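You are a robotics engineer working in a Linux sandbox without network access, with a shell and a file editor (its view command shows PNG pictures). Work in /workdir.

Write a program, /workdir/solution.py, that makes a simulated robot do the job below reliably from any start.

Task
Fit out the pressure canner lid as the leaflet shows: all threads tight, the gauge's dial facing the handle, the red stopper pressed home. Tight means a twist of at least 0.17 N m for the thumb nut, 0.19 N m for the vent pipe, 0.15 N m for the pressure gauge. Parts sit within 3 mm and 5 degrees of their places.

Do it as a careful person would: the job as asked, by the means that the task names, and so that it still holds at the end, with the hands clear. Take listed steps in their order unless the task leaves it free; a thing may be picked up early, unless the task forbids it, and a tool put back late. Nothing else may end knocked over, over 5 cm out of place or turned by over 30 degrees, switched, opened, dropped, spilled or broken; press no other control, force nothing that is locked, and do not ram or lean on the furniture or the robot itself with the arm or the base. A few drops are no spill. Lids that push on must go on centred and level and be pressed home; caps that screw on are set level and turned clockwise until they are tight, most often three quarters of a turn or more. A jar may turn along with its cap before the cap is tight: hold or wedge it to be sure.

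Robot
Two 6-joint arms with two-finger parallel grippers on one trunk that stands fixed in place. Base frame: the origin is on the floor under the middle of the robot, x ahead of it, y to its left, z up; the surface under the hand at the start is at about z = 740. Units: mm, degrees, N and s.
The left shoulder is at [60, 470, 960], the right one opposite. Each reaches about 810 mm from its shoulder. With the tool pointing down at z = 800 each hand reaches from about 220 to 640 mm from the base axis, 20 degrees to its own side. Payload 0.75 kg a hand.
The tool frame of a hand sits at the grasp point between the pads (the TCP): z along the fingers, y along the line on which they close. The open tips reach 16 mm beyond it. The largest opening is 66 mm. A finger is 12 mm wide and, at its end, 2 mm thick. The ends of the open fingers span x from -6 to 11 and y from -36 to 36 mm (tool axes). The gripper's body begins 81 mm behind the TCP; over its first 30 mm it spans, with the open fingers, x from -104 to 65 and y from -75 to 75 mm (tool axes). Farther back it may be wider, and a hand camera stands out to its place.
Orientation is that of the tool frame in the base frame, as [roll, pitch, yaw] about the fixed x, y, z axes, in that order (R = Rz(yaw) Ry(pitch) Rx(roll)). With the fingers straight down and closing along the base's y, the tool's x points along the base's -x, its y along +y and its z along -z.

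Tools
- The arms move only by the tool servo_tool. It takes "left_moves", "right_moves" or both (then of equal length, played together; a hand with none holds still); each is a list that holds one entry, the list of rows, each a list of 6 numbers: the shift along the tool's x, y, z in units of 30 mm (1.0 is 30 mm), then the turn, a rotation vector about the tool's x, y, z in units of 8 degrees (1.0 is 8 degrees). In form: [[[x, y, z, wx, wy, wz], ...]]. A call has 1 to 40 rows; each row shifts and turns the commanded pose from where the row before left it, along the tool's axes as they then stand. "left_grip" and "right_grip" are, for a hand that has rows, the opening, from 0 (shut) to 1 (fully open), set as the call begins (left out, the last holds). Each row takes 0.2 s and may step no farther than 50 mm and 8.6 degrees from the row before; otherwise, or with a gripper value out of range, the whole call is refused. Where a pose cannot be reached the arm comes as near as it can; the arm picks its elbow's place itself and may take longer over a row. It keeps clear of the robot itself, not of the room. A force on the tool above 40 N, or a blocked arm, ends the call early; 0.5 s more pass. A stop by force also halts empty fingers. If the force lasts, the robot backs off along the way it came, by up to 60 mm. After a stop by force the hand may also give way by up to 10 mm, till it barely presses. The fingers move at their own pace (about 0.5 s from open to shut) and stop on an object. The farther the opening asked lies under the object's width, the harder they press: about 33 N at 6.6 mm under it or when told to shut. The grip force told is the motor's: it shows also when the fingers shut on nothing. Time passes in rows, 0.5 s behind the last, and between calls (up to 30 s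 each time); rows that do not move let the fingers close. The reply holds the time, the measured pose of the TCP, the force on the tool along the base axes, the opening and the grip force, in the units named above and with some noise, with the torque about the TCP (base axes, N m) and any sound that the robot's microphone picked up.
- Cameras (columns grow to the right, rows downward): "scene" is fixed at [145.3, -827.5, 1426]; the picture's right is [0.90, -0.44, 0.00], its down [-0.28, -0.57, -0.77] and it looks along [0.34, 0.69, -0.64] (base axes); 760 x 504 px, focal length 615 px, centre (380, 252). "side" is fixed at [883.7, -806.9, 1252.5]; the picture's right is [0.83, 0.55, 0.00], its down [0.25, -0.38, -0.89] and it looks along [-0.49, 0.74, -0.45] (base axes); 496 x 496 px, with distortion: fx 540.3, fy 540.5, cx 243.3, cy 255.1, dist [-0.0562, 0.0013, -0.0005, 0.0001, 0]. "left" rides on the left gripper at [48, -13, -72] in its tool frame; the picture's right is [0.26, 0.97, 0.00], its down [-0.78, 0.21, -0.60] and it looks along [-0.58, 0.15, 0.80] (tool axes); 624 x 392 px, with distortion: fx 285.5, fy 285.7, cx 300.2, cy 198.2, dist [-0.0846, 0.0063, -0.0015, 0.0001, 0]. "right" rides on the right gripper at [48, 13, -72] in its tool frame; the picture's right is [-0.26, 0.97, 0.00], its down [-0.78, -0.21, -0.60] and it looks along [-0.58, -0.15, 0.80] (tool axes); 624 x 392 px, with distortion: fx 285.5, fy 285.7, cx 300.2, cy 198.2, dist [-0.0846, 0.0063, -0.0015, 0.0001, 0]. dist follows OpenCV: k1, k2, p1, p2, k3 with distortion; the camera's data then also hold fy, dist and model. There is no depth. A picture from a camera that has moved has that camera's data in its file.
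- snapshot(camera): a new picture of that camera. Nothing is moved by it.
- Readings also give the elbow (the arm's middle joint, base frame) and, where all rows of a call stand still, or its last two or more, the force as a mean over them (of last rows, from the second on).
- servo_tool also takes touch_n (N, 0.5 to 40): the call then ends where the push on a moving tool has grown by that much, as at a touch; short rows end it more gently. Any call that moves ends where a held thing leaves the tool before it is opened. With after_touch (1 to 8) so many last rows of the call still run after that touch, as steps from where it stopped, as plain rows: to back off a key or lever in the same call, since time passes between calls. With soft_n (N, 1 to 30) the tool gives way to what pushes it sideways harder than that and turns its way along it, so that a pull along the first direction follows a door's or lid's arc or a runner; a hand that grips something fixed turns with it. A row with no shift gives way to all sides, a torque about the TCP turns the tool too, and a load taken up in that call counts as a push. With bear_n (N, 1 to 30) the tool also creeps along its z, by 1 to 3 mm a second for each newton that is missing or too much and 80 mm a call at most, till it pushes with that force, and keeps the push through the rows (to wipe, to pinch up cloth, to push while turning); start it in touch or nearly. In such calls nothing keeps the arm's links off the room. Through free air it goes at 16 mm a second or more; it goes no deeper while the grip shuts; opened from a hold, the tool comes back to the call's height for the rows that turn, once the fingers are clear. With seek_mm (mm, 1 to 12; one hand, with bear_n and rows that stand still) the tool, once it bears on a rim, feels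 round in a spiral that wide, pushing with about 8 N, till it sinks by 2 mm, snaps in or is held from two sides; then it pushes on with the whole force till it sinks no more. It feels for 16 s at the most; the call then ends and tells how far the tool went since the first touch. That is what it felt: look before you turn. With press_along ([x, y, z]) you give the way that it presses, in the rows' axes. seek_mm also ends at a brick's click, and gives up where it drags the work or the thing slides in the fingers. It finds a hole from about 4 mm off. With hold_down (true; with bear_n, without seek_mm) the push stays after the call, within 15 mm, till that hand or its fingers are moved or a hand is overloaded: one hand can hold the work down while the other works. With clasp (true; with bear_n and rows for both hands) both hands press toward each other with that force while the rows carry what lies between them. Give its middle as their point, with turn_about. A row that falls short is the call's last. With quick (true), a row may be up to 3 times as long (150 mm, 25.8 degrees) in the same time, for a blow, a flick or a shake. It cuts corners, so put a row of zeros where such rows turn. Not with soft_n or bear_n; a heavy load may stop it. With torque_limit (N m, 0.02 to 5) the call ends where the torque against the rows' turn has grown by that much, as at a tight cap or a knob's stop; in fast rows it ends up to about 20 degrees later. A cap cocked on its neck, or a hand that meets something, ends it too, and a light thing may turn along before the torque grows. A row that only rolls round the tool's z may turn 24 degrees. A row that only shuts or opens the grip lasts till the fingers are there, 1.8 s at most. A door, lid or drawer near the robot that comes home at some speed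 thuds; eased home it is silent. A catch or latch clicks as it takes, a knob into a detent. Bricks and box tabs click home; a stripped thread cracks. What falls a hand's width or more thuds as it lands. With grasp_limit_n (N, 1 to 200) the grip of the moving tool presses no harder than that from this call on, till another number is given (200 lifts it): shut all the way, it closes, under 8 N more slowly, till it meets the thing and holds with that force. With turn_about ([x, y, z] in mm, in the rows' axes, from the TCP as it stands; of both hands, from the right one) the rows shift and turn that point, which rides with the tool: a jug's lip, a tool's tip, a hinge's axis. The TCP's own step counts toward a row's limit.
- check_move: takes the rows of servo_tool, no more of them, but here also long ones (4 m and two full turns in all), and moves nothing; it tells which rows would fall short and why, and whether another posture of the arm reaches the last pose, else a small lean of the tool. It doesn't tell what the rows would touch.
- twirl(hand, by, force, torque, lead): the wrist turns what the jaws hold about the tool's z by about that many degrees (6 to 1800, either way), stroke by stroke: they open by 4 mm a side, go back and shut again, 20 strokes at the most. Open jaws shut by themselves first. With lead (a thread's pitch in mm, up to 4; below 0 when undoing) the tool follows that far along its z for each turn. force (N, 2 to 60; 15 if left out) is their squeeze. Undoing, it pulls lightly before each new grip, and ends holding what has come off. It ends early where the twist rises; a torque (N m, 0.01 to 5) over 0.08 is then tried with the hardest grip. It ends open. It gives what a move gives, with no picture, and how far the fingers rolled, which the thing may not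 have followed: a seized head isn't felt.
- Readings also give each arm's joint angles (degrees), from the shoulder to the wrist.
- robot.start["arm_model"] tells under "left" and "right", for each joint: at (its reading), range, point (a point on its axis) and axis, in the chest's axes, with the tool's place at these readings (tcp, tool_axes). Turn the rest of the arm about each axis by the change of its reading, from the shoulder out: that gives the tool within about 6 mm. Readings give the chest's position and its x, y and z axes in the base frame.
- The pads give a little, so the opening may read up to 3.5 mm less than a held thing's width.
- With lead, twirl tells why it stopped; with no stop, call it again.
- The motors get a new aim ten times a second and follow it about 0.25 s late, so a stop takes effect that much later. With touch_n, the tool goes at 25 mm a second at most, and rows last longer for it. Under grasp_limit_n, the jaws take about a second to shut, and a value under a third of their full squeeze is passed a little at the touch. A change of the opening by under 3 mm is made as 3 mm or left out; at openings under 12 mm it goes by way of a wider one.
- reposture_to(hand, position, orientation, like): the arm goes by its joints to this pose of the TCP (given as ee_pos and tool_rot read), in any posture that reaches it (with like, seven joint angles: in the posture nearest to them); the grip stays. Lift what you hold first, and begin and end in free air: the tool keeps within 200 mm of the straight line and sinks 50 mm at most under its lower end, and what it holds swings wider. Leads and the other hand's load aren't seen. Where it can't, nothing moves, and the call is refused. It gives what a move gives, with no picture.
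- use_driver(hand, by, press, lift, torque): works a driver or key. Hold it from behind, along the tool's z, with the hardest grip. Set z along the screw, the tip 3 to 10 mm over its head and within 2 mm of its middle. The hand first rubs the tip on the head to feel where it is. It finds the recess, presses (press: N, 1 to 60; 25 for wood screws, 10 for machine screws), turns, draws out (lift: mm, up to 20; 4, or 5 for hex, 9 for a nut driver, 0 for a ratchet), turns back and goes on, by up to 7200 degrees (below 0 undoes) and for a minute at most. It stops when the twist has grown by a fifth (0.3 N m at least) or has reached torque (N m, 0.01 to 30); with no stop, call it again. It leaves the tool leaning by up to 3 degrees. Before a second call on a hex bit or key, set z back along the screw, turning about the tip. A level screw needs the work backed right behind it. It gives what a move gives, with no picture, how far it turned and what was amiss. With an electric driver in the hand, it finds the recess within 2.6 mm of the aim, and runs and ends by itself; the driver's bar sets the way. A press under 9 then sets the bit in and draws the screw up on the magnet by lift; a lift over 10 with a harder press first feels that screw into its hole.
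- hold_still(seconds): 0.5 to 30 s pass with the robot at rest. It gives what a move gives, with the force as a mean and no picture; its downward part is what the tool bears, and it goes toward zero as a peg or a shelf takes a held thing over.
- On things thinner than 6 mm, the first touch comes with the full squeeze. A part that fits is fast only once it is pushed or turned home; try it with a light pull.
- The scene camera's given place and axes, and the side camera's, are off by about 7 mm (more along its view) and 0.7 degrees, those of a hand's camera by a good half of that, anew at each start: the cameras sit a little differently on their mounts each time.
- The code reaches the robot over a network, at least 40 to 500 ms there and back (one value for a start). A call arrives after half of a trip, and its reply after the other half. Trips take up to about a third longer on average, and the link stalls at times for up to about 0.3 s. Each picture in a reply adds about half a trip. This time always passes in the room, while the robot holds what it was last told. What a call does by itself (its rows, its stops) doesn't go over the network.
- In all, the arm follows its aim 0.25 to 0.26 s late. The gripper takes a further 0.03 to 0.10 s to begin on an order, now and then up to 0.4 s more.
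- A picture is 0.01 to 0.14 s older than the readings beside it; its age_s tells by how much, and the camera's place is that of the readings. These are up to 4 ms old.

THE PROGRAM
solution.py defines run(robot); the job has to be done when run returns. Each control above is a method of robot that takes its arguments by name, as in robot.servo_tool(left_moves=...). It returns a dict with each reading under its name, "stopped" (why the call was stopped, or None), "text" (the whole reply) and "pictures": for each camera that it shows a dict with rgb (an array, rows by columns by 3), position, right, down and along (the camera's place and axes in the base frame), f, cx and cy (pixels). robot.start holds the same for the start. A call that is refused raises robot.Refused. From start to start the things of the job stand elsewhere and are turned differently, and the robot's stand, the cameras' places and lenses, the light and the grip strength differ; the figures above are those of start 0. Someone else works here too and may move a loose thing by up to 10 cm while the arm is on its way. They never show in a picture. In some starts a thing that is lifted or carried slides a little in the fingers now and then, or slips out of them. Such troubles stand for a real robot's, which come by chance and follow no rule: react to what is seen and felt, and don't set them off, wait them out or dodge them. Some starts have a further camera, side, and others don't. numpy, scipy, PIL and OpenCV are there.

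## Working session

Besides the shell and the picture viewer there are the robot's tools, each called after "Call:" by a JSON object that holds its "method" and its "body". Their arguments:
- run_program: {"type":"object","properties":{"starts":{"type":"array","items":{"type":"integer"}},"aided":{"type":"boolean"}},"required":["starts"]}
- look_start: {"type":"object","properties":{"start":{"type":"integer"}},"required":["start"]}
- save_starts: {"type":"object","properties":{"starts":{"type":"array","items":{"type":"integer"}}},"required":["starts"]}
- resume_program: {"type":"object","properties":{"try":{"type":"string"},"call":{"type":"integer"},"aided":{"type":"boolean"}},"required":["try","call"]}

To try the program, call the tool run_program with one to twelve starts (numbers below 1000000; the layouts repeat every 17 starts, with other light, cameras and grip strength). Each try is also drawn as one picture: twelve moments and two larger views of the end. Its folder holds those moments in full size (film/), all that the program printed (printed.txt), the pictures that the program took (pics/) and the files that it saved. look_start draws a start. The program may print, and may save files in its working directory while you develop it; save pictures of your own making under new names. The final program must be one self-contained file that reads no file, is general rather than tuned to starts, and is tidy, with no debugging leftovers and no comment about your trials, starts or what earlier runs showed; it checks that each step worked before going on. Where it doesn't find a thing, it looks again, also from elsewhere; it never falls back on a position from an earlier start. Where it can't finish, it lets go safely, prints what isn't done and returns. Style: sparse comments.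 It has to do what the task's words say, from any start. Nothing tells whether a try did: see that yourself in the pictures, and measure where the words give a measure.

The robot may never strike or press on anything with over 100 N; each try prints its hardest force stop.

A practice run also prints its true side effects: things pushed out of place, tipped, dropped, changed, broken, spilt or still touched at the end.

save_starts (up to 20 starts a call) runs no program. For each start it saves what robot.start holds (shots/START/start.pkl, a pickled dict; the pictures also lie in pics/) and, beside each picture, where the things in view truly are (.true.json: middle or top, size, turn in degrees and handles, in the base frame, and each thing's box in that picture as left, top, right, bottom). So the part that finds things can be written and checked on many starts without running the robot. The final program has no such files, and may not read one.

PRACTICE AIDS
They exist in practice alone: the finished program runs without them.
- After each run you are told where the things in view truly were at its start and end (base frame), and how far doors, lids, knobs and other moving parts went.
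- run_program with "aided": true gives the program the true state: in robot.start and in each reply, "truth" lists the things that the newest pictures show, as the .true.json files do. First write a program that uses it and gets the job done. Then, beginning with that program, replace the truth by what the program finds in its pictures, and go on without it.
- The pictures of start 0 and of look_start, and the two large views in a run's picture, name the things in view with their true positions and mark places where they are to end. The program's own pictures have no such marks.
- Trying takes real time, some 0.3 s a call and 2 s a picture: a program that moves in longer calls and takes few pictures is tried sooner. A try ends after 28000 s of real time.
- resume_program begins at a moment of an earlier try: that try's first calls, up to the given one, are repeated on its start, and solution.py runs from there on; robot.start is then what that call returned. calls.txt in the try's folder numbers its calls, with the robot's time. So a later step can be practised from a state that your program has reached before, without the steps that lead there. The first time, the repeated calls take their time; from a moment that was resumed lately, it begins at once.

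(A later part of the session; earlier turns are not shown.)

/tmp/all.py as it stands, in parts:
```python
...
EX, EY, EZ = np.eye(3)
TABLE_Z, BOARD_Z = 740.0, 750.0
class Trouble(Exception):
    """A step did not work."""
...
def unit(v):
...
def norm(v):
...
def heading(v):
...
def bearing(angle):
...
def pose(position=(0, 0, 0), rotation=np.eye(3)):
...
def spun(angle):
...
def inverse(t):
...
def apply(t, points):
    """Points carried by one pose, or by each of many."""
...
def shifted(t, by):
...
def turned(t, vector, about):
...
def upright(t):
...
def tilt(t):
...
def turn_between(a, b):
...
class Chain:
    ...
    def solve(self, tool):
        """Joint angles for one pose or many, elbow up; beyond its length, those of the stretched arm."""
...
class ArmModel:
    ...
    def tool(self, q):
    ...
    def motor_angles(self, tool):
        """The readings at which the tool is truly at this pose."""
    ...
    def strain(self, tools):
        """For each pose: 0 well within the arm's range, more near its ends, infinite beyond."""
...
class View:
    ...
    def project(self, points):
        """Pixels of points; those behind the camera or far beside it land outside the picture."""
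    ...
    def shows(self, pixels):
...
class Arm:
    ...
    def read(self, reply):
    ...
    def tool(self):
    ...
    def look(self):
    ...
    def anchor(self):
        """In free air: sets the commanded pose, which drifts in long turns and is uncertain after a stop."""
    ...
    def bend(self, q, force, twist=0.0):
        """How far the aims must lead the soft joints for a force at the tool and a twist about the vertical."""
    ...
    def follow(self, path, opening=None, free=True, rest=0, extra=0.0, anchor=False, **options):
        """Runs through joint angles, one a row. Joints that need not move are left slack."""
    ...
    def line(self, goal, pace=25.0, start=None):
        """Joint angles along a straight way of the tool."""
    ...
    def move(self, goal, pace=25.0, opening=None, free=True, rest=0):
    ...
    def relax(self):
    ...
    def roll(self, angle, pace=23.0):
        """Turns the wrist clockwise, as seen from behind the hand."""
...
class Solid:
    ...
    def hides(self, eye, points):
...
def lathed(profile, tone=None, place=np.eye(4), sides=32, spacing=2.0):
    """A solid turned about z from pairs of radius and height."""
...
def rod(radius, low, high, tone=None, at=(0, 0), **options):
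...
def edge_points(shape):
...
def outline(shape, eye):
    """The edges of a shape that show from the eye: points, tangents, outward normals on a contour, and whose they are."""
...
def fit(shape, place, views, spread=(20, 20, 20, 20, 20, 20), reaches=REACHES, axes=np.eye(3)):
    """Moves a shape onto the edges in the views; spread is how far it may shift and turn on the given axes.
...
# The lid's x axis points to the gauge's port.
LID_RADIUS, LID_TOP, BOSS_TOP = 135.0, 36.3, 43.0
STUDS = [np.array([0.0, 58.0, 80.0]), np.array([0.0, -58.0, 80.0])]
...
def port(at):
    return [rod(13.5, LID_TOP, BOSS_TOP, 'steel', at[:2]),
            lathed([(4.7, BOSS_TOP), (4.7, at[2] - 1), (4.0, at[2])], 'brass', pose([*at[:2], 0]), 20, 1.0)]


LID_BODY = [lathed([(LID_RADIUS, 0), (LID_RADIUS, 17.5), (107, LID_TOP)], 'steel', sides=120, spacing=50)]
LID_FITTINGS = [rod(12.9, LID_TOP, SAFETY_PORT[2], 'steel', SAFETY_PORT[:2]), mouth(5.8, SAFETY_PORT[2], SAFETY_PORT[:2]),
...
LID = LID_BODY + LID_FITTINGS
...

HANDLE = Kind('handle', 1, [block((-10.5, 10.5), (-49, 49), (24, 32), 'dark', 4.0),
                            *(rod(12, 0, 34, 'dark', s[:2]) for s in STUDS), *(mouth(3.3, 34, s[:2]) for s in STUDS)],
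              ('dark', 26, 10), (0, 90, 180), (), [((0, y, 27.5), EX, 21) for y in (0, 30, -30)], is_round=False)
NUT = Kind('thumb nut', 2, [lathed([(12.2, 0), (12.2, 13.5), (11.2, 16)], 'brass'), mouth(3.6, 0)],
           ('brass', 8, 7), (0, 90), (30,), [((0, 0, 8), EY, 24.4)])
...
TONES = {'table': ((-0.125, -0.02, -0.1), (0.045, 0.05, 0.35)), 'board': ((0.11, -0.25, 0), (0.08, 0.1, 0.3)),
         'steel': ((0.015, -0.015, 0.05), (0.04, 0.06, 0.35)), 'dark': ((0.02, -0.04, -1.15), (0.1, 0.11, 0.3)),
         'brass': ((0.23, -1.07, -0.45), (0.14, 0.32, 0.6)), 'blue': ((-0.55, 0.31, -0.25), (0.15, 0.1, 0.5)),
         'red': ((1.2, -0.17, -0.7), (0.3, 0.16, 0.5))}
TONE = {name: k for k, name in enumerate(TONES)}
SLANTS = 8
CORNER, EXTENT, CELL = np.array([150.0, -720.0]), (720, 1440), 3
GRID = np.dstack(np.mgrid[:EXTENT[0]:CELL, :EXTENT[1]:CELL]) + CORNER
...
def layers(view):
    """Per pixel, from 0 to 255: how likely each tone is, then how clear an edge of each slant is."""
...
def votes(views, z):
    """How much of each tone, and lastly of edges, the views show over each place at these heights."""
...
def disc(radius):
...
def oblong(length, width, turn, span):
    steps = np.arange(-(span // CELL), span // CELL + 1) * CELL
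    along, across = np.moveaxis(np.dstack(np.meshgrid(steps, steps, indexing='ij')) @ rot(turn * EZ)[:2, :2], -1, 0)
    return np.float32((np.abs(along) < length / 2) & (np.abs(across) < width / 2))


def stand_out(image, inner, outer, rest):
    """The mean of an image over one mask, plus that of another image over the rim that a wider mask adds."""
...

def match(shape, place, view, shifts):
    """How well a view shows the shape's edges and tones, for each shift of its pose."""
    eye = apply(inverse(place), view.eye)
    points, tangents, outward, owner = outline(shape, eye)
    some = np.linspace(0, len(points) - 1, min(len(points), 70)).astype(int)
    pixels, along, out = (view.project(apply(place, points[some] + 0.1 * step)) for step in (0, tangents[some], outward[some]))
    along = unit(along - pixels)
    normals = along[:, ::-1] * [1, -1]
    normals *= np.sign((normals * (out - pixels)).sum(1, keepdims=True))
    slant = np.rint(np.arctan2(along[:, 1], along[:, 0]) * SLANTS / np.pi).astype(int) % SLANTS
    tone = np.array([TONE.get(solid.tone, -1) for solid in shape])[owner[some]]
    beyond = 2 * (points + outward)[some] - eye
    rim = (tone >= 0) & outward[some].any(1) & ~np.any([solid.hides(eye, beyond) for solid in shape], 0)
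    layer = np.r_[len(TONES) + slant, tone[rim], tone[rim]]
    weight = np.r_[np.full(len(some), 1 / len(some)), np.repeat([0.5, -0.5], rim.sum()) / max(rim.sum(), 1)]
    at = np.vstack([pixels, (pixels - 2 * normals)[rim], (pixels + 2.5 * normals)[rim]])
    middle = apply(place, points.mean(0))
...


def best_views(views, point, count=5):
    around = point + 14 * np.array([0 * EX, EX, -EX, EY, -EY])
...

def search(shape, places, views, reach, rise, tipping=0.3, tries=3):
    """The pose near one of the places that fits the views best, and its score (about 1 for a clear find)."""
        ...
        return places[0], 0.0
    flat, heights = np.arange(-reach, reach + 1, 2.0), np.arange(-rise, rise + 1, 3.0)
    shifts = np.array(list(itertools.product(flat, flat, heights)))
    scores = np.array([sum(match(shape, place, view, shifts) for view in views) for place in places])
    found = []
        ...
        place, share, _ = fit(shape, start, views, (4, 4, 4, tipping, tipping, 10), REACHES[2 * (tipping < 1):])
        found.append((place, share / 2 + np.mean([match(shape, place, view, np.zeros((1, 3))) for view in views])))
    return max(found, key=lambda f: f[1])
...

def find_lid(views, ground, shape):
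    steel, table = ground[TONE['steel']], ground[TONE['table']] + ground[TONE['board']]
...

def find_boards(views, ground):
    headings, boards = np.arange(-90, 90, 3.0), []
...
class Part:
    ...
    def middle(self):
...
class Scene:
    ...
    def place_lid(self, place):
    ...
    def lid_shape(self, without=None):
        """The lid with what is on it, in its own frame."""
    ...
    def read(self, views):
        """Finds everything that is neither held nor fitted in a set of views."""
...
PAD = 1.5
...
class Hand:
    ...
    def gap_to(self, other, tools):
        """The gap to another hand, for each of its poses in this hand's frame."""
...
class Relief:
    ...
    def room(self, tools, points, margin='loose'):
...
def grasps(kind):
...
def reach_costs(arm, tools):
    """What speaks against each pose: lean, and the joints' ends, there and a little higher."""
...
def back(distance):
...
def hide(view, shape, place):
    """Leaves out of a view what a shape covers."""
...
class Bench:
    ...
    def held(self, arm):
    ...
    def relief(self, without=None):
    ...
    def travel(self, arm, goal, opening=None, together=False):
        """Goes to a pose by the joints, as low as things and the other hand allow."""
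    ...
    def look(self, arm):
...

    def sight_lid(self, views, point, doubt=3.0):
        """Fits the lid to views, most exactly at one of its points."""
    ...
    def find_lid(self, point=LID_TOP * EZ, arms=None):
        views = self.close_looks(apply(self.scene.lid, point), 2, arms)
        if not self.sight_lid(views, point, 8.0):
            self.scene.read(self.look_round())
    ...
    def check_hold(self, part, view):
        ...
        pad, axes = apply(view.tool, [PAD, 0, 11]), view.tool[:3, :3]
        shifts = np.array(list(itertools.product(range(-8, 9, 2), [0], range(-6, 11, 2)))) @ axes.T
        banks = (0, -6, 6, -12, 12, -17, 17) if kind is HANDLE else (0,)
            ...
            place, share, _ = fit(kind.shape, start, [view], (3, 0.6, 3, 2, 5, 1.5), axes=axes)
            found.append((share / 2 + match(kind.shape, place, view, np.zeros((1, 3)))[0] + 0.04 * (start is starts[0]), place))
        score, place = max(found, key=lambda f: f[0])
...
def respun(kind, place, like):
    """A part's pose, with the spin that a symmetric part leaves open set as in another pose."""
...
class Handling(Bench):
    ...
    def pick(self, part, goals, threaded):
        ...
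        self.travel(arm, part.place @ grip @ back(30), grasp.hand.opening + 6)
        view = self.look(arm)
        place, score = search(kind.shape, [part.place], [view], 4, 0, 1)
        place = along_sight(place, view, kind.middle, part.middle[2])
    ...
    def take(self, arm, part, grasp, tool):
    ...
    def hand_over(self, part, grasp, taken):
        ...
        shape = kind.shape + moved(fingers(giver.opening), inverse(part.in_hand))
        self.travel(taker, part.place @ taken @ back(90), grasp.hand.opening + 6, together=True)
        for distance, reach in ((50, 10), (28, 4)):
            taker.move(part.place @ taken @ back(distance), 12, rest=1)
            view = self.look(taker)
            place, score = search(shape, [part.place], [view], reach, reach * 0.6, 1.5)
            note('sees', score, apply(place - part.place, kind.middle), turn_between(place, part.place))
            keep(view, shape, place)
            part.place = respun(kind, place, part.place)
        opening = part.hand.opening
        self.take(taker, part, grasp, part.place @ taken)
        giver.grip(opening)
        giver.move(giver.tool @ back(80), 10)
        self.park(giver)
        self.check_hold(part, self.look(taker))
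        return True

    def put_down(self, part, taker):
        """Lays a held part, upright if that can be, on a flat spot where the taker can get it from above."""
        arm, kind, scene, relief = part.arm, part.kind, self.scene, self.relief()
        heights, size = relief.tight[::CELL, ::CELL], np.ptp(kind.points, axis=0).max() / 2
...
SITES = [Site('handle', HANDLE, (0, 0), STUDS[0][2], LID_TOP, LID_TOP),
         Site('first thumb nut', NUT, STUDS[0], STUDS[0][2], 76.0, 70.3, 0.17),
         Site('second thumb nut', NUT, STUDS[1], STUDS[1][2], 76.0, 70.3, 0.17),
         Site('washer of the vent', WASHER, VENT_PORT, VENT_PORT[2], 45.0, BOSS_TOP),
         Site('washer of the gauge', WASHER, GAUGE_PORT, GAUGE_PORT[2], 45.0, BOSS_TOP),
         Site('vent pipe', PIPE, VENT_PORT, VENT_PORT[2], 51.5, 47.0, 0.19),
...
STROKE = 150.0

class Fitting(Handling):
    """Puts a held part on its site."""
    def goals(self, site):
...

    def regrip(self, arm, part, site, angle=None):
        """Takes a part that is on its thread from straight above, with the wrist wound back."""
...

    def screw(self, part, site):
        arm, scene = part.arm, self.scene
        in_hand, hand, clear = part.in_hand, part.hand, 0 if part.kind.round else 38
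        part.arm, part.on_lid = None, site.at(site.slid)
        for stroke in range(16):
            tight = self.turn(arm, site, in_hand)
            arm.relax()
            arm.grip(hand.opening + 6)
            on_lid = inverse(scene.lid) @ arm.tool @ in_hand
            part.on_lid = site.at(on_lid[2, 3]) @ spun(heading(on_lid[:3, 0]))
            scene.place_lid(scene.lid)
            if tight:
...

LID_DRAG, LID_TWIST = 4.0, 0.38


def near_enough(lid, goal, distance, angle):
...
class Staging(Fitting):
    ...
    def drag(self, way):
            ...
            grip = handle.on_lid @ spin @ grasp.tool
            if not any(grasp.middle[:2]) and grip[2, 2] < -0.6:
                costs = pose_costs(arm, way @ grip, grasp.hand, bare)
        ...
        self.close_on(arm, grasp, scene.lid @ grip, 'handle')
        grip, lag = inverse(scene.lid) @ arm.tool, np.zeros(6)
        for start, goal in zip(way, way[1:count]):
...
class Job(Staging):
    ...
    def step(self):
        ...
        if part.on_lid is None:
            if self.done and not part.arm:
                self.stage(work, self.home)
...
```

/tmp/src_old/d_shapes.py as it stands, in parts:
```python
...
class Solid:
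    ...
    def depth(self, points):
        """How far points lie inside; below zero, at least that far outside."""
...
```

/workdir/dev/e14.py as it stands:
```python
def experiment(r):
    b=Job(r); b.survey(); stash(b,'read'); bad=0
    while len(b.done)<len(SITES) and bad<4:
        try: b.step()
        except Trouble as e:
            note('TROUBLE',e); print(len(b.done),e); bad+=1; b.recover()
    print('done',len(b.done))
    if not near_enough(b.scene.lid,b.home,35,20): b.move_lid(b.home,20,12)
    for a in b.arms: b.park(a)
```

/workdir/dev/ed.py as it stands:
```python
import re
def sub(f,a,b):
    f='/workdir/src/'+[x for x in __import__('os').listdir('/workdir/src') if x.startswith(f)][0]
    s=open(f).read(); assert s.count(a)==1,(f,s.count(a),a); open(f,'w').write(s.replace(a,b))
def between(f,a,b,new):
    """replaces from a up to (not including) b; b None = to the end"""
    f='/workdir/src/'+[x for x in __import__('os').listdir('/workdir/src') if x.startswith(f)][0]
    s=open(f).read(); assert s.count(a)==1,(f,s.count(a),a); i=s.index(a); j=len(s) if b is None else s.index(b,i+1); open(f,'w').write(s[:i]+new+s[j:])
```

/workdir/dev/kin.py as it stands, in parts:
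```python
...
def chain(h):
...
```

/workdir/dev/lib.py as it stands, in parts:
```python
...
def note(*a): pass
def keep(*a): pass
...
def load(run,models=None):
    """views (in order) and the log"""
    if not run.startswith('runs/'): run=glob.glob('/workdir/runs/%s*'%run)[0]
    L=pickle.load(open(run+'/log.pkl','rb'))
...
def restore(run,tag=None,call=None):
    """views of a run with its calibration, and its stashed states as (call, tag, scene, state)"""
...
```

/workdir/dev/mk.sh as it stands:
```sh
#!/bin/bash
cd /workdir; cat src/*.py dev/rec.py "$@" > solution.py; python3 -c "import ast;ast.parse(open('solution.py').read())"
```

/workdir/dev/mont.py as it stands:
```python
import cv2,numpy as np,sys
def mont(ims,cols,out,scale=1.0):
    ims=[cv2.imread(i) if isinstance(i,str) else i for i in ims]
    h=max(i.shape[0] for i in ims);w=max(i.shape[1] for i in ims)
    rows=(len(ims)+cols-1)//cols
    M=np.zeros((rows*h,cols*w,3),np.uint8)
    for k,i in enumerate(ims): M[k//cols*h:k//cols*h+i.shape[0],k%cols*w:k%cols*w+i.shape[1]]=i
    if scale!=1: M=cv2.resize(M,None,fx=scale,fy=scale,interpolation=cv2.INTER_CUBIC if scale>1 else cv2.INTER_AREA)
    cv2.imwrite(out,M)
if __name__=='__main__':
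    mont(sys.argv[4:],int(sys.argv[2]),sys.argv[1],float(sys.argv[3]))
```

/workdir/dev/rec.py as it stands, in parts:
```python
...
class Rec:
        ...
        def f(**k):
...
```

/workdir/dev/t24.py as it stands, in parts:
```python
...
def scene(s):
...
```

```bash
cd /workdir; cat > /tmp/x.py <<'E'
exec(open('/workdir/dev/ed.py').read())
sub('e_',"(LID_RADIUS, 17.5), (107, LID_TOP)","(LID_RADIUS, 17.2), (107.2, LID_TOP)")
sub('e_',"135.0, 36.3, 43.0","134.8, 36.3, 43.0")
sub('e_',"rod(13.5, LID_TOP, BOSS_TOP, 'steel', at[:2]),","lathed([(14.7, LID_TOP), (13.3, BOSS_TOP)], 'steel', pose([*at[:2], 0])),")
sub('e_',"(24, 32), 'dark'","(23, 32), 'dark'")
sub('e_',"rod(12, 0, 34, 'dark'","rod(11.8, 0, 34, 'dark'")
sub('e_',"lathed([(12.2, 0), (12.2, 13.5), (11.2, 16)], 'brass')","lathed([(11.2, 0), (12.2, 1.8), (12.2, 13.8), (11.2, 16)], 'brass')")
between('f_','def match(','def best_views(','''def match(shape, place, view, shifts=np.zeros((1, 3))):
    """How well a view shows the shape's edges and tones, for each shift of its pose."""
    eye = apply(inverse(place), view.eye)
    points, tangents, outward, owner = outline(shape, eye)
    some = np.flatnonzero(view.shows(view.project(apply(place, points))))
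    if len(some) < 8:
        return np.zeros(len(shifts))
    trust = min(1, len(some) / min(60, 0.8 * len(points)))
    some = some[np.linspace(0, len(some) - 1, min(len(some), 70)).astype(int)]
    pixels, along, out = (view.project(apply(place, points[some] + 0.1 * step)) for step in (0, tangents[some], outward[some]))
    along = unit(along - pixels)
    normals = along[:, ::-1] * [1, -1]
    normals *= np.sign((normals * (out - pixels)).sum(1, keepdims=True))
    slant = np.rint(np.arctan2(along[:, 1], along[:, 0]) * SLANTS / np.pi).astype(int) % SLANTS
    tone = np.array([TONE.get(solid.tone, -1) for solid in shape])[owner[some]]
    beyond = 2 * (points + outward)[some] - eye
    rim = np.flatnonzero((tone >= 0) & outward[some].any(1) & ~np.any([solid.hides(eye, beyond) for solid in shape], 0))
    layer = np.r_[len(TONES) + slant, tone[rim], tone[rim]]
    weight = np.r_[np.full(len(some), 1 / len(some)), np.repeat([0.5, -0.5], len(rim)) / max(len(rim), 8)]
    at = np.vstack([pixels, (pixels - 2 * normals)[rim], (pixels + 2.5 * normals)[rim]])
    points = apply(place, points[np.r_[some, some[rim], some[rim]]])
    slopes = np.float32([(view.project(points + step) - view.project(points - step)) / 2 for step in np.eye(3)])
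    column, row = (np.rint(np.float32(shifts) @ slopes[..., k] + np.float32(at[:, k])).astype(np.int32).clip(0, size - 1)
                   for k, size in enumerate(view.shape[::-1]))
    cells = (np.int32(layer) * view.shape[0] + row) * view.shape[1] + column
    return layers(view).take(cells) @ np.float32(trust * weight / 255)


def steps(reach, step):
    return np.arange(-(reach // step), reach // step + 1) * step


def lattice(*axes):
    return np.stack(np.meshgrid(*axes, indexing='ij'), -1).reshape(-1, len(axes))


def grain(views, point):
    """The step of a search that the nearest view calls for."""
    return np.clip(min(norm(view.eye - point) for view in views) / 110, 1, 2)


''')
between('f_',"    flat, heights = np.arange(-reach","    scores = np.array([sum(match","""    step = grain(views, apply(places[0], edge_points(shape[:1]).mean(0)))
    shifts = lattice(steps(reach, step), steps(reach, step), steps(rise, 1.5 * step))
""")
sub('f_',"match(shape, place, view, np.zeros((1, 3)))","match(shape, place, view)")
sub('f_',"    steps = np.arange(-(span // CELL), span // CELL + 1) * CELL\n    along, across = np.moveaxis(np.dstack(np.meshgrid(steps, steps, indexing='ij'))","    ticks = steps(span, CELL)\n    along, across = np.moveaxis(np.dstack(np.meshgrid(ticks, ticks, indexing='ij'))")
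between('f_','def find_lid(','def find_boards(','''def fit_lid(shape, place, views, point, reach, turn):
    """The lid's pose near an earlier one, most exact at one of its points, and the share of its fittings that were seen."""
    fittings, point, step = shape[len(LID_BODY):], apply(place, point), grain(views, apply(place, point))
    shifts = lattice(steps(reach, step), steps(reach, step), [0])
    places = np.array([turned(place, angle * EZ, point) for angle in steps(turn, 1.5)])
    scores = np.array([sum(2 * match(fittings, p, view, shifts) + match(LID_BODY, p, view, shifts) for view in views) for p in places])
    found = []
    for start in [place] + [shifted(places[k], shifts[scores[k].argmax()]) for k in np.argsort(-scores.max(1))[:3]]:
        seen, share, _ = fit(shape, start, views, (4, 4, 1.5, 0.3, 0.3, 2.5), (4, 3, 2, 2, 1.5))
        found.append((seen, (share + fit(fittings, seen, views, np.full(6, 0.01), (1.5,))[1]) / 2))
    seen, share = max(found, key=lambda f: f[1])
    return shifted(upright(seen), apply(seen - upright(seen), apply(inverse(place), point))), share


def find_lid(views, ground, shape):
    steel, table = ground[TONE['steel']], ground[TONE['table']] + ground[TONE['board']]
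    score = stand_out(steel, disc(125 / CELL), disc(160 / CELL), table)
    centre = np.r_[GRID[np.unravel_index(score.argmax(), score.shape)], TABLE_Z]
    views = best_views(views, centre + LID_TOP * EZ, 8)
    if not views:
        raise Trouble('the lid is not in view')
    centre = fit(LID_BODY, pose(centre), views, (15, 15, 3, 0.3, 0.3, 0.01), (16, 12, 8, 6, 4, 3, 2))[0][:3, 3]
    place, share = fit_lid(shape, pose(centre), views, LID_TOP * EZ, 2, 180)
    note('find lid', share)
    if share < 0.4:
        raise Trouble('the lid is not recognised')
    return fit(shape, place, views, (3, 3, 3, 0.05, 0.05, 2), (3, 2, 2, 1.5))[0]


''')
between('i_','    def sight_lid(','    def find_lid(','''    def sight_lid(self, views, point, doubts=((7, 5), (28, 30))):
        """Tells whether the lid is found in views near where it was."""
        for reach, turn in doubts:
            place, share = fit_lid(self.scene.lid_shape(), self.scene.lid, views, point, reach, turn)
            note('lid', share, apply(place - self.scene.lid, point), turn_between(place, self.scene.lid))
            if share > 0.5:
                self.scene.place_lid(place)
                return True
        return False

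''')
sub('i_',"if not self.sight_lid(views, point, 8.0):","if not self.sight_lid(views, point):")
sub('i_',"np.array(list(itertools.product(range(-8, 9, 2), [0], range(-6, 11, 2)))) @ axes.T","lattice(steps(8, 1), [0], steps(8, 1) + 2) @ axes.T")
sub('i_',"match(kind.shape, place, view, np.zeros((1, 3)))[0]","match(kind.shape, place, view)[0]")
E
python3 /tmp/x.py; cat > dev/t33.py <<'E'
exec(open('/workdir/dev/lib.py').read())
rng=np.random.default_rng(0); good=[];bad=[];T=[]
for run in sys.argv[1:]:
    V,L,mod,S=restore(run)
    for n,tag,sc,st in S:
        if tag=='read':
            vs=[v for v in V if v.call<=n]; t=time.time(); note=print; p=find_lid(vs,votes(vs,748),LID); note=lambda *a:0; print(run,'survey',(p-sc.lid)[:3,3],turn_between(p,sc.lid),time.time()-t); continue
        site=[s for s in SITES if tag.endswith(s.name)][0]; shape=sc.lid_shape(); pt=site.spot+site.entry*EZ
        if tag.startswith('done'): vs=[v for v in V if v.call<=n][-2:]
        else:
            vs=[v for v in V if v.call>n][:1]; p=[p for p in sc.parts if p.arm][0]
            for v in vs: hide(v,p.kind.shape,v.tool@p.in_hand)
        for v in vs:
            ref,sh=fit_lid(shape,sc.lid,[v],pt,7,5); o=[]
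            for reach,turn,off,a in((7,5,6,4),(28,30,25,25),(7,5,20,15)):
                st=turned(shifted(ref,off*bearing(rng.uniform(0,360))),rng.uniform(-a,a)*EZ,apply(ref,pt)); t=time.time()
                q,s=fit_lid(shape,st,[v],pt,reach,turn); e=norm(apply(q-ref,pt)); (good if e<1.5 else bad).append(s); o.append('%.2f/%.1f'%(s,e)); T.append(time.time()-t)
            if sh<.6 or float(o[0][5:])>1 or float(o[1][5:])>1: print(run,v.call,tag,'%.2f'%sh,o)
    del V
print('good',np.percentile(good,[0,5,25,50]),'bad',np.percentile(bad,[50,90,97,100]),np.mean(np.reshape(T,(-1,3)),0))
E
python3 dev/t33.py 021_13 021_1 > /tmp/o1 & python3 dev/t33.py 021_15 021_7; wait; cat /tmp/o1
```

```text
find lid 0.6946456554291423
021_15 survey [-0.08  0.05  0.18] 0.034809271749376515 14.148367404937744
021_15 131 done handle 0.65 ['0.65/0.0', '0.56/1.1', '0.19/13.7']
021_15 1045 done second thumb nut 0.65 ['0.65/0.0', '0.54/1.8', '0.17/25.1']
021_15 1171 held vent pipe 0.65 ['0.63/0.3', '0.54/2.4', '0.47/14.5']
find lid 0.6897751815013113
021_7 survey [ 0.12  0.08 -0.07] 0.022168538061820037 13.269305229187012
021_7 121 done handle 0.64 ['0.64/0.1', '0.35/1.9', '0.31/13.8']
021_7 720 held vent pipe 0.65 ['0.65/0.1', '0.53/2.7', '0.12/17.8']
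good [0.55 0.61 0.65 0.71] bad [0.21 0.46 0.54 0.54] [0.57 1.48 0.59]
find lid 0.6975232000752323
021_13 survey [ 0.13 -0.01 -0.24] 0.05761517108519884 13.562168836593628
021_13 121 done handle 0.68 ['0.68/0.0', '0.45/2.8', '0.21/15.4']
021_13 604 held washer of the vent 0.69 ['0.69/0.1', '0.68/1.2', '0.18/12.3']
021_13 619 done washer of the vent 0.74 ['0.74/0.0', '0.48/2.4', '0.25/17.8']
find lid 0.6946456554291423
021_1 survey [-0.08  0.05  0.18] 0.034809271749376515 13.260606050491333
021_1 131 done handle 0.65 ['0.65/0.0', '0.55/1.3', '0.23/16.6']
021_1 1045 done second thumb nut 0.65 ['0.65/0.0', '0.52/1.4', '0.12/14.0']
021_1 1096 done washer of the vent 0.71 ['0.71/0.0', '0.57/1.1', '0.19/20.3']
021_1 1134 done washer of the gauge 0.61 ['0.61/0.2', '0.51/1.2', '0.19/13.6']
021_1 1171 held vent pipe 0.65 ['0.63/0.3', '0.54/2.4', '0.26/12.8']
good [0.51 0.56 0.66 0.72] bad [0.21 0.37 0.48 0.54] [0.6  1.53 0.63]
```

```bash
cd /workdir; sed -i "s#run=glob.glob('/workdir/runs/%s\*'%run)\[0\]#run=sorted(glob.glob('/workdir/runs/%s*'%run))[0]#" dev/lib.py; cat > /tmp/x.py <<'E'
exec(open('/workdir/dev/ed.py').read())
sub('f_',"for angle in steps(turn, 1.5)])","for angle in steps(turn, 1.5 * step)])")
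between('i_','    def sight_lid(','    def find_lid(','''    def sight_lid(self, views, point):
        """Tells whether the lid is found in views, near where it was."""
        scene, shape = self.scene, self.scene.lid_shape()
        place, share = fit_lid(shape, scene.lid, views, point, 7, 5)
        if share < 0.58:
            wide = fit_lid(shape, scene.lid, views, point, 28, 30)[0]
            place, share = max((place, share), fit_lid(shape, wide, views, point, 4, 5), key=lambda f: f[1])
        note('lid', share, apply(place - scene.lid, point), turn_between(place, scene.lid))
        if share > 0.45:
            scene.place_lid(place)
        return share > 0.45

''')
between('j_',"        self.travel(taker, part.place @ taken @ back(90)","        opening = part.hand.opening","""        self.travel(taker, part.place @ taken @ back(90), grasp.hand.opening + 6, together=True)
        # A first view with the wrist turned aside gives the depth.
        asides = part.place @ taken @ back(90) @ spun(np.array([90.0, -90, 60, -60, 30, -30, 0]))
        free = np.isfinite(taker.model.strain(asides)) & (part.hand.gap_to(grasp.hand, inverse(giver.tool) @ asides) > 20)
        free &= (self.relief().room(asides, grasp.hand.points) > 12) & (np.abs(taker.chain.solve(asides)[:, 5] - taker.q[5]) < 120)
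        taker.move(asides[free.argmax() if free.any() else -1], 20, rest=1)
        views = [self.look(taker)]
        taker.move(part.place @ taken @ back(90), 20)
        taker.anchor()
        for distance, reach in ((55, 13), (28, 3)):
            taker.move(part.place @ taken @ back(distance), 12, rest=1)
            views.append(self.look(taker))
            place, score = search(shape, [part.place], views, reach, reach, 1.5)
            note('sees', score, apply(place - part.place, kind.middle), turn_between(place, part.place), free)
            keep(views[-1], shape, place)
            if score < 0.4:
                raise Trouble('the %s is not seen in the other hand' % kind.name)
            part.place = respun(kind, place, part.place)
""")
between('l_',"        grip, lag = inverse(scene.lid)","        arm.relax()","""        grip, lag, shut, twist = inverse(scene.lid) @ arm.tool, np.zeros(6), arm.opening, 0.0
        for start, goal in zip(way, way[1:count]):
            shift, turn = (goal - start)[:3, 3], np.sign(round(heading((inverse(start) @ goal)[:3, 0])))
            path = arm.line(goal @ spun(twist) @ grip, 8)
            arm.follow(path, free=False, extra=arm.bend(path[-1], LID_DRAG * unit(shift), LID_TWIST * turn) + lag)
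            lag = np.clip(lag + 0.4 * (path[-1] - arm.q), -3, 3)
            twist = (turn or np.sign(twist)) * max(arm.opening - shut, 0) * PRYING
            scene.place_lid(upright(arm.tool @ inverse(grip)) @ spun(-twist))
            scene.lid[2, 3] = way[0, 2, 3]
            note('  dragged', (scene.lid - goal)[:3, 3], heading((inverse(goal) @ scene.lid)[:3, 0]), tilt(arm.tool @ inverse(grip)), arm.opening)
""")
sub('l_',"LID_DRAG, LID_TWIST = 4.0, 0.38\n","LID_DRAG, LID_TWIST = 4.0, 0.38\nPRYING = 4.2  # degrees that the handle twists in the fingers for each mm that it pries them open\n")
sub('l_',"            if not any(grasp.middle[:2]) and grip[2, 2] < -0.6:","            if not any(grasp.middle[:2]) and grip[2, 2] < -0.6 and not self.held(arm):")
between('k_',"    def regrip(","        view = self.look(arm)\n        if not self.sight_lid([view], part.on_lid","""    def regrip(self, arm, part, site, near=True):
        \"\"\"Takes a part that is on its thread from straight above, with the wrist wound back.\"\"\"
        scene, kind = self.scene, part.kind
        grasp = screwing_grasp(kind)
        grip = grasp.tool @ pose((PAD - 0.5) * EX)
        spins = spun(np.arange(0.0, 360, 5 if kind.round else 180))
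        rolls = arm.side * arm.chain.solve(part.place @ spins @ grip)[:, 5]
        spin = spins[np.where(rolls < STROKE + 5, rolls, -999).argmax()]
        clear = 0 if kind.round else kind.height - grasp.middle[2] + 14
        above = part.place @ spin @ grip @ back(clear + 8)
        if near:
            above = arm.model.motor_angles(above)
            arm.follow([np.r_[above[:5], arm.q[5]]], free=False)
            arm.roll(arm.side * (arm.aim[5] - above[5]))
            arm.anchor()
        else:
            self.travel(arm, above @ back(30), grasp.hand.opening + 6)
""")
between('k_',"    def screw(","        for stroke in range(16)","""    def screw(self, part, site):
        arm, scene = part.arm, self.scene
        if arm:
            in_hand, hand, clear = part.in_hand, part.hand, 0 if part.kind.round else 38
            part.arm, part.on_lid = None, site.at(site.slid)
        else:
            self.find_lid(part.on_lid[:3, 3])
            tools = self.goals(site) @ screwing_grasp(part.kind).tool
            arm = min(self.arms, key=lambda a: reach_costs(a, tools).min())
            in_hand, hand, clear = self.regrip(arm, part, site, near=False)
""")
sub('k_',"class Fitting(Handling):",'''def screwing_grasp(kind):
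    """A nut is taken high up, clear of the post under it."""
    return max((g for g in grasps(kind) if g.screws), key=lambda g: g.cost if kind is NUT else -g.cost)


class Fitting(Handling):''')
sub('m_',"if self.done and not part.arm:","if self.done and not part.arm:")
E
python3 /tmp/x.py; dev/mk.sh dev/e14.py
```

```text
(no output)
```

Call:
{"method": "run_program", "body": {"starts": [1,7,13,15], "aided": true}}

```text
start 1: the program ran to its end; ended at 2380 s after 1632 calls; force stops 0; side effects: none; picture: runs/022_start1/film.png
truly, at the start (base frame, mm): canner lid middle [399.0, -92.0, 780.0], turned -92.0 degrees; bridge handle middle [532.0, 213.0, 763.0], turned 51.0 degrees; sealing washer middle [375.0, 210.0, 759.0], turned -90.0 degrees; sealing washer middle [375.0, 150.0, 759.0], turned -90.0 degrees; pressure regulator middle [410.0, -452.0, 773.0], turned -167.0 degrees; weight ring middle [320.0, -344.0, 755.0], turned -40.0 degrees; weight ring middle [423.0, -337.0, 755.0], turned -77.0 degrees; thumb nut middle [368.0, 299.0, 754.0], turned -31.0 degrees; thumb nut middle [283.0, 187.0, 758.0], turned -144.0 degrees; vent pipe middle [278.0, 266.0, 759.0], turned 99.0 degrees; pressure gauge middle [490.0, -378.0, 761.0], turned 42.0 degrees; safety stopper middle [280.0, 95.0, 759.0], turned 110.0 degrees; canner parts board middle [405.0, 180.0, 751.0], turned -90.0 degrees; canner parts board middle [383.0, -376.0, 749.0], turned -94.0 degrees
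truly, at the end (base frame, mm): canner lid middle [398.0, -100.0, 780.0], turned -95.0 degrees; bridge handle middle [399.0, -100.0, 793.0], turned -95.0 degrees; sealing washer middle [473.0, -107.0, 784.0], turned -155.0 degrees; sealing washer middle [329.0, -64.0, 784.0], turned 161.0 degrees; pressure regulator middle [330.0, -64.0, 827.0], turned 110.0 degrees; weight ring middle [330.0, -64.0, 824.0], turned -117.0 degrees; weight ring middle [330.0, -64.0, 814.0], turned -159.0 degrees; thumb nut middle [403.0, -42.0, 818.0], turned 129.0 degrees; thumb nut middle [393.0, -158.0, 818.0], turned 54.0 degrees; vent pipe middle [329.0, -64.0, 808.0], turned 86.0 degrees; pressure gauge middle [474.0, -106.0, 823.0], turned 83.0 degrees; safety stopper middle [328.0, -144.0, 787.0], turned 72.0 degrees; canner parts board middle [383.0, -376.0, 749.0], turned -94.0 degrees; canner parts board middle [405.0, 180.0, 751.0], turned -90.0 degrees
6 a pose is beyond the reach of the right arm
6 the gauge does not go on
7 stopped in row 1 (right hand): the held thing left the tool; the commanded pose is now the measured one
done 11
calls 1632 clock 2380 real 2611 cpu 226

start 7: the program ran to its end; ended at 1727 s after 1181 calls; force stops 0; side effects: none; picture: runs/022_start7/film.png
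truly, at the start (base frame, mm): canner lid middle [406.0, 19.0, 780.0], turned -90.0 degrees; bridge handle middle [550.0, 289.0, 763.0], turned 38.0 degrees; sealing washer middle [375.0, 310.0, 759.0], turned -90.0 degrees; sealing washer middle [375.0, 250.0, 759.0], turned -90.0 degrees; pressure regulator middle [281.0, -238.0, 773.0], turned 161.0 degrees; weight ring middle [399.0, -377.0, 755.0], turned 94.0 degrees; weight ring middle [328.0, -378.0, 755.0], turned 89.0 degrees; thumb nut middle [310.0, 368.0, 758.0], turned 61.0 degrees; thumb nut middle [265.0, 349.0, 758.0], turned 159.0 degrees; vent pipe middle [445.0, 373.0, 759.0], turned 67.0 degrees; pressure gauge middle [512.0, -240.0, 761.0], turned 114.0 degrees; safety stopper middle [328.0, 404.0, 751.0], turned -178.0 degrees; canner parts board middle [405.0, 280.0, 751.0], turned -90.0 degrees; canner lid leaflet middle [684.0, -34.0, 873.0], turned -88.0 degrees; canner parts board middle [403.0, -277.0, 749.0], turned -94.0 degrees
truly, at the end (base frame, mm): canner lid middle [306.0, 23.0, 780.0], turned -94.0 degrees; bridge handle middle [306.0, 22.0, 793.0], turned 85.0 degrees; sealing washer middle [383.0, 18.0, 784.0], turned 121.0 degrees; sealing washer middle [236.0, 58.0, 784.0], turned 54.0 degrees; pressure regulator middle [281.0, -238.0, 773.0], turned 161.0 degrees; weight ring middle [399.0, -377.0, 755.0], turned 94.0 degrees; weight ring middle [328.0, -378.0, 755.0], turned 89.0 degrees; thumb nut middle [310.0, 81.0, 818.0], turned 128.0 degrees; thumb nut middle [302.0, -35.0, 818.0], turned -162.0 degrees; vent pipe middle [237.0, 58.0, 808.0], turned 132.0 degrees; pressure gauge middle [337.0, 22.0, 801.0], turned 82.0 degrees; safety stopper middle [328.0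, 404.0, 751.0], turned -178.0 degrees; canner parts board middle [405.0, 280.0, 751.0], turned -90.0 degrees; canner parts board middle [403.0, -276.0, 749.0], turned -94.0 degrees; blue t-shirt middle [585.0, -566.0, 768.0], its own corners (two of the hem, then the upper outer ends) [[522.0, -548.0, 742.0], [551.0, -635.0, 742.0], [581.0, -662.0, 741.0], [541.0, -484.0, 741.0]], the middle of its top edge [685.0, -587.0, 742.0], 20% lying open
6 the lid is no longer where it was
6 the lid is not recognised
6 the lid is not recognised
6 the lid is no longer where it was
done 6
e "solution.py", line 2140, in experiment
    if not near_enough(b.scene.lid,b.home,35,20): b.move_lid(b.home,20,12)
                                                  ~~~~~~~~~~^^^^^^^^^^^^^^
  File "solution.py", line 1953, in move_lid
    self.find_lid()
    ~~~~~~~~~~~~~^^
  File "solution.py", line 1494, in find_lid
    self.scene.read(self.look_round())
    ~~~~~~~~~~~~~~~^^^^^^^^^^^^^^^^^^^
  File "solution.py", line 1106, in read
    self.place_lid(find_lid(views, tones, self.lid_shape()))
                   ~~~~~~~~^^^^^^^^^^^^^^^^^^^^^^^^^^^^^^^^
  File "solution.py", line 1015, in find_lid
    raise Trouble('the lid is not recognised')
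<run_path>.Trouble: the lid is not recognised

calls 1181 clock 1727 real 1836 cpu 233

start 13: the program ran to its end; ended at 1419 s after 965 calls; force stops 0; side effects: none; picture: runs/022_start13/film.png
truly, at the start (base frame, mm): canner lid middle [397.0, 59.0, 780.0], turned -89.0 degrees; bridge handle middle [551.0, 330.0, 763.0], turned -23.0 degrees; sealing washer middle [358.0, 373.0, 759.0], turned -93.0 degrees; sealing washer middle [355.0, 313.0, 759.0], turned -93.0 degrees; pressure regulator middle [386.0, -328.0, 773.0], turned 63.0 degrees; weight ring middle [359.0, -237.0, 755.0], turned -177.0 degrees; weight ring middle [279.0, -258.0, 755.0], turned 7.0 degrees; thumb nut middle [289.0, 249.0, 758.0], turned -139.0 degrees; thumb nut middle [376.0, 254.0, 758.0], turned -77.0 degrees; vent pipe middle [354.0, 444.0, 759.0], turned 24.0 degrees; pressure gauge middle [453.0, -258.0, 761.0], turned -130.0 degrees; safety stopper middle [473.0, 434.0, 759.0], turned 127.0 degrees; canner parts board middle [381.0, -224.0, 749.0], turned -85.0 degrees; canner parts board middle [386.0, 342.0, 751.0], turned -93.0 degrees; canner lid leaflet middle [681.0, 36.0, 873.0], turned -86.0 degrees
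truly, at the end (base frame, mm): canner lid middle [397.0, 66.0, 780.0], turned -91.0 degrees; bridge handle middle [397.0, 65.0, 793.0], turned -91.0 degrees; sealing washer middle [473.0, 65.0, 784.0], turned 129.0 degrees; sealing washer middle [325.0, 97.0, 784.0], turned 114.0 degrees; pressure regulator middle [386.0, -328.0, 773.0], turned 63.0 degrees; weight ring middle [359.0, -237.0, 755.0], turned -177.0 degrees; weight ring middle [279.0, -258.0, 755.0], turned 7.0 degrees; thumb nut middle [396.0, 8.0, 818.0], turned -94.0 degrees; thumb nut middle [398.0, 124.0, 818.0], turned 128.0 degrees; vent pipe middle [325.0, 97.0, 808.0], turned -139.0 degrees; pressure gauge middle [438.0, 66.0, 801.0], turned 124.0 degrees; safety stopper middle [473.0, 434.0, 759.0], turned 127.0 degrees; canner lid leaflet middle [681.0, 36.0, 873.0], turned -86.0 degrees; canner parts board middle [386.0, 342.0, 751.0], turned -93.0 degrees; canner parts board middle [381.0, -224.0, 749.0], turned -85.0 degrees; blue t-shirt middle [585.0, -516.0, 768.0], its own corners (two of the hem, then the upper outer ends) [[522.0, -498.0, 742.0], [551.0, -585.0, 742.0], [581.0, -612.0, 741.0], [541.0, -433.0, 741.0]], the middle of its top edge [685.0, -537.0, 742.0], 20% lying open
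6 the lid is no longer where it was
6 the lid is no longer where it was
g handling of the above exception, another exception occurred:

Traceback (most recent call last):
  File "solution.py", line 2130, in run
    try: experiment(r)
         ~~~~~~~~~~^^^
  File "solution.py", line 2138, in experiment
    note('TROUBLE',e); print(len(b.done),e); bad+=1; b.recover()
                                                     ~~~~~~~~~^^
  File "solution.py", line 2081, in recover
    arm.follow(arm.line(shifted(arm.tool, away), 8), free=False)
               ~~~~~~~~^^^^^^^^^^^^^^^^^^^^^^^^^^^^
  File "solution.py", line 517, in line
    raise Trouble('a pose is beyond the reach of the %s arm' % self.hand)
<run_path>.Trouble: a pose is beyond the reach of the left arm

calls 965 clock 1419 real 1611 cpu 173

start 15: the program ran to its end; ended at 3346 s after 1682 calls; force stops 0; side effects: none; picture: runs/022_start15/film.png
truly, at the start (base frame, mm): canner lid middle [452.0, 87.0, 780.0], turned -92.0 degrees; bridge handle middle [569.0, 359.0, 763.0], turned -171.0 degrees; sealing washer middle [407.0, 402.0, 759.0], turned -89.0 degrees; sealing washer middle [408.0, 342.0, 759.0], turned -89.0 degrees; pressure regulator middle [309.0, -233.0, 773.0], turned -177.0 degrees; weight ring middle [569.0, -182.0, 755.0], turned -57.0 degrees; weight ring middle [562.0, -271.0, 755.0], turned 59.0 degrees; thumb nut middle [380.0, 475.0, 758.0], turned 27.0 degrees; thumb nut middle [343.0, 332.0, 758.0], turned 85.0 degrees; vent pipe middle [301.0, 276.0, 759.0], turned -50.0 degrees; pressure gauge middle [458.0, -192.0, 761.0], turned 161.0 degrees; safety stopper middle [508.0, 506.0, 750.0], turned -174.0 degrees; canner parts board middle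 [438.0, 372.0, 751.0], turned -89.0 degrees; canner parts board middle [455.0, -180.0, 749.0], turned -90.0 degrees; canner lid leaflet middle [737.0, 80.0, 873.0], turned -87.0 degrees
truly, at the end (base frame, mm): canner lid middle [452.0, 87.0, 780.0], turned -92.0 degrees; bridge handle middle [667.0, 345.0, 757.0], turned -167.0 degrees; sealing washer middle [407.0, 402.0, 759.0], turned -89.0 degrees; sealing washer middle [408.0, 342.0, 759.0], turned -89.0 degrees; pressure regulator middle [309.0, -233.0, 773.0], turned -177.0 degrees; weight ring middle [569.0, -182.0, 755.0], turned -57.0 degrees; weight ring middle [562.0, -271.0, 755.0], turned 59.0 degrees; thumb nut middle [380.0, 475.0, 758.0], turned 27.0 degrees; thumb nut middle [343.0, 332.0, 758.0], turned 85.0 degrees; vent pipe middle [301.0, 276.0, 759.0], turned -50.0 degrees; pressure gauge middle [458.0, -192.0, 761.0], turned 161.0 degrees; safety stopper middle [508.0, 506.0, 750.0], turned -174.0 degrees; canner parts board middle [438.0, 372.0, 751.0], turned -89.0 degrees; canner parts board middle [455.0, -180.0, 749.0], turned -90.0 degrees
0 the handle is not to be found
0 the handle is not to be found
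0 the handle is not to be found
0 the handle is not to be found
done 0
calls 1682 clock 3346 real 2895 cpu 923
```

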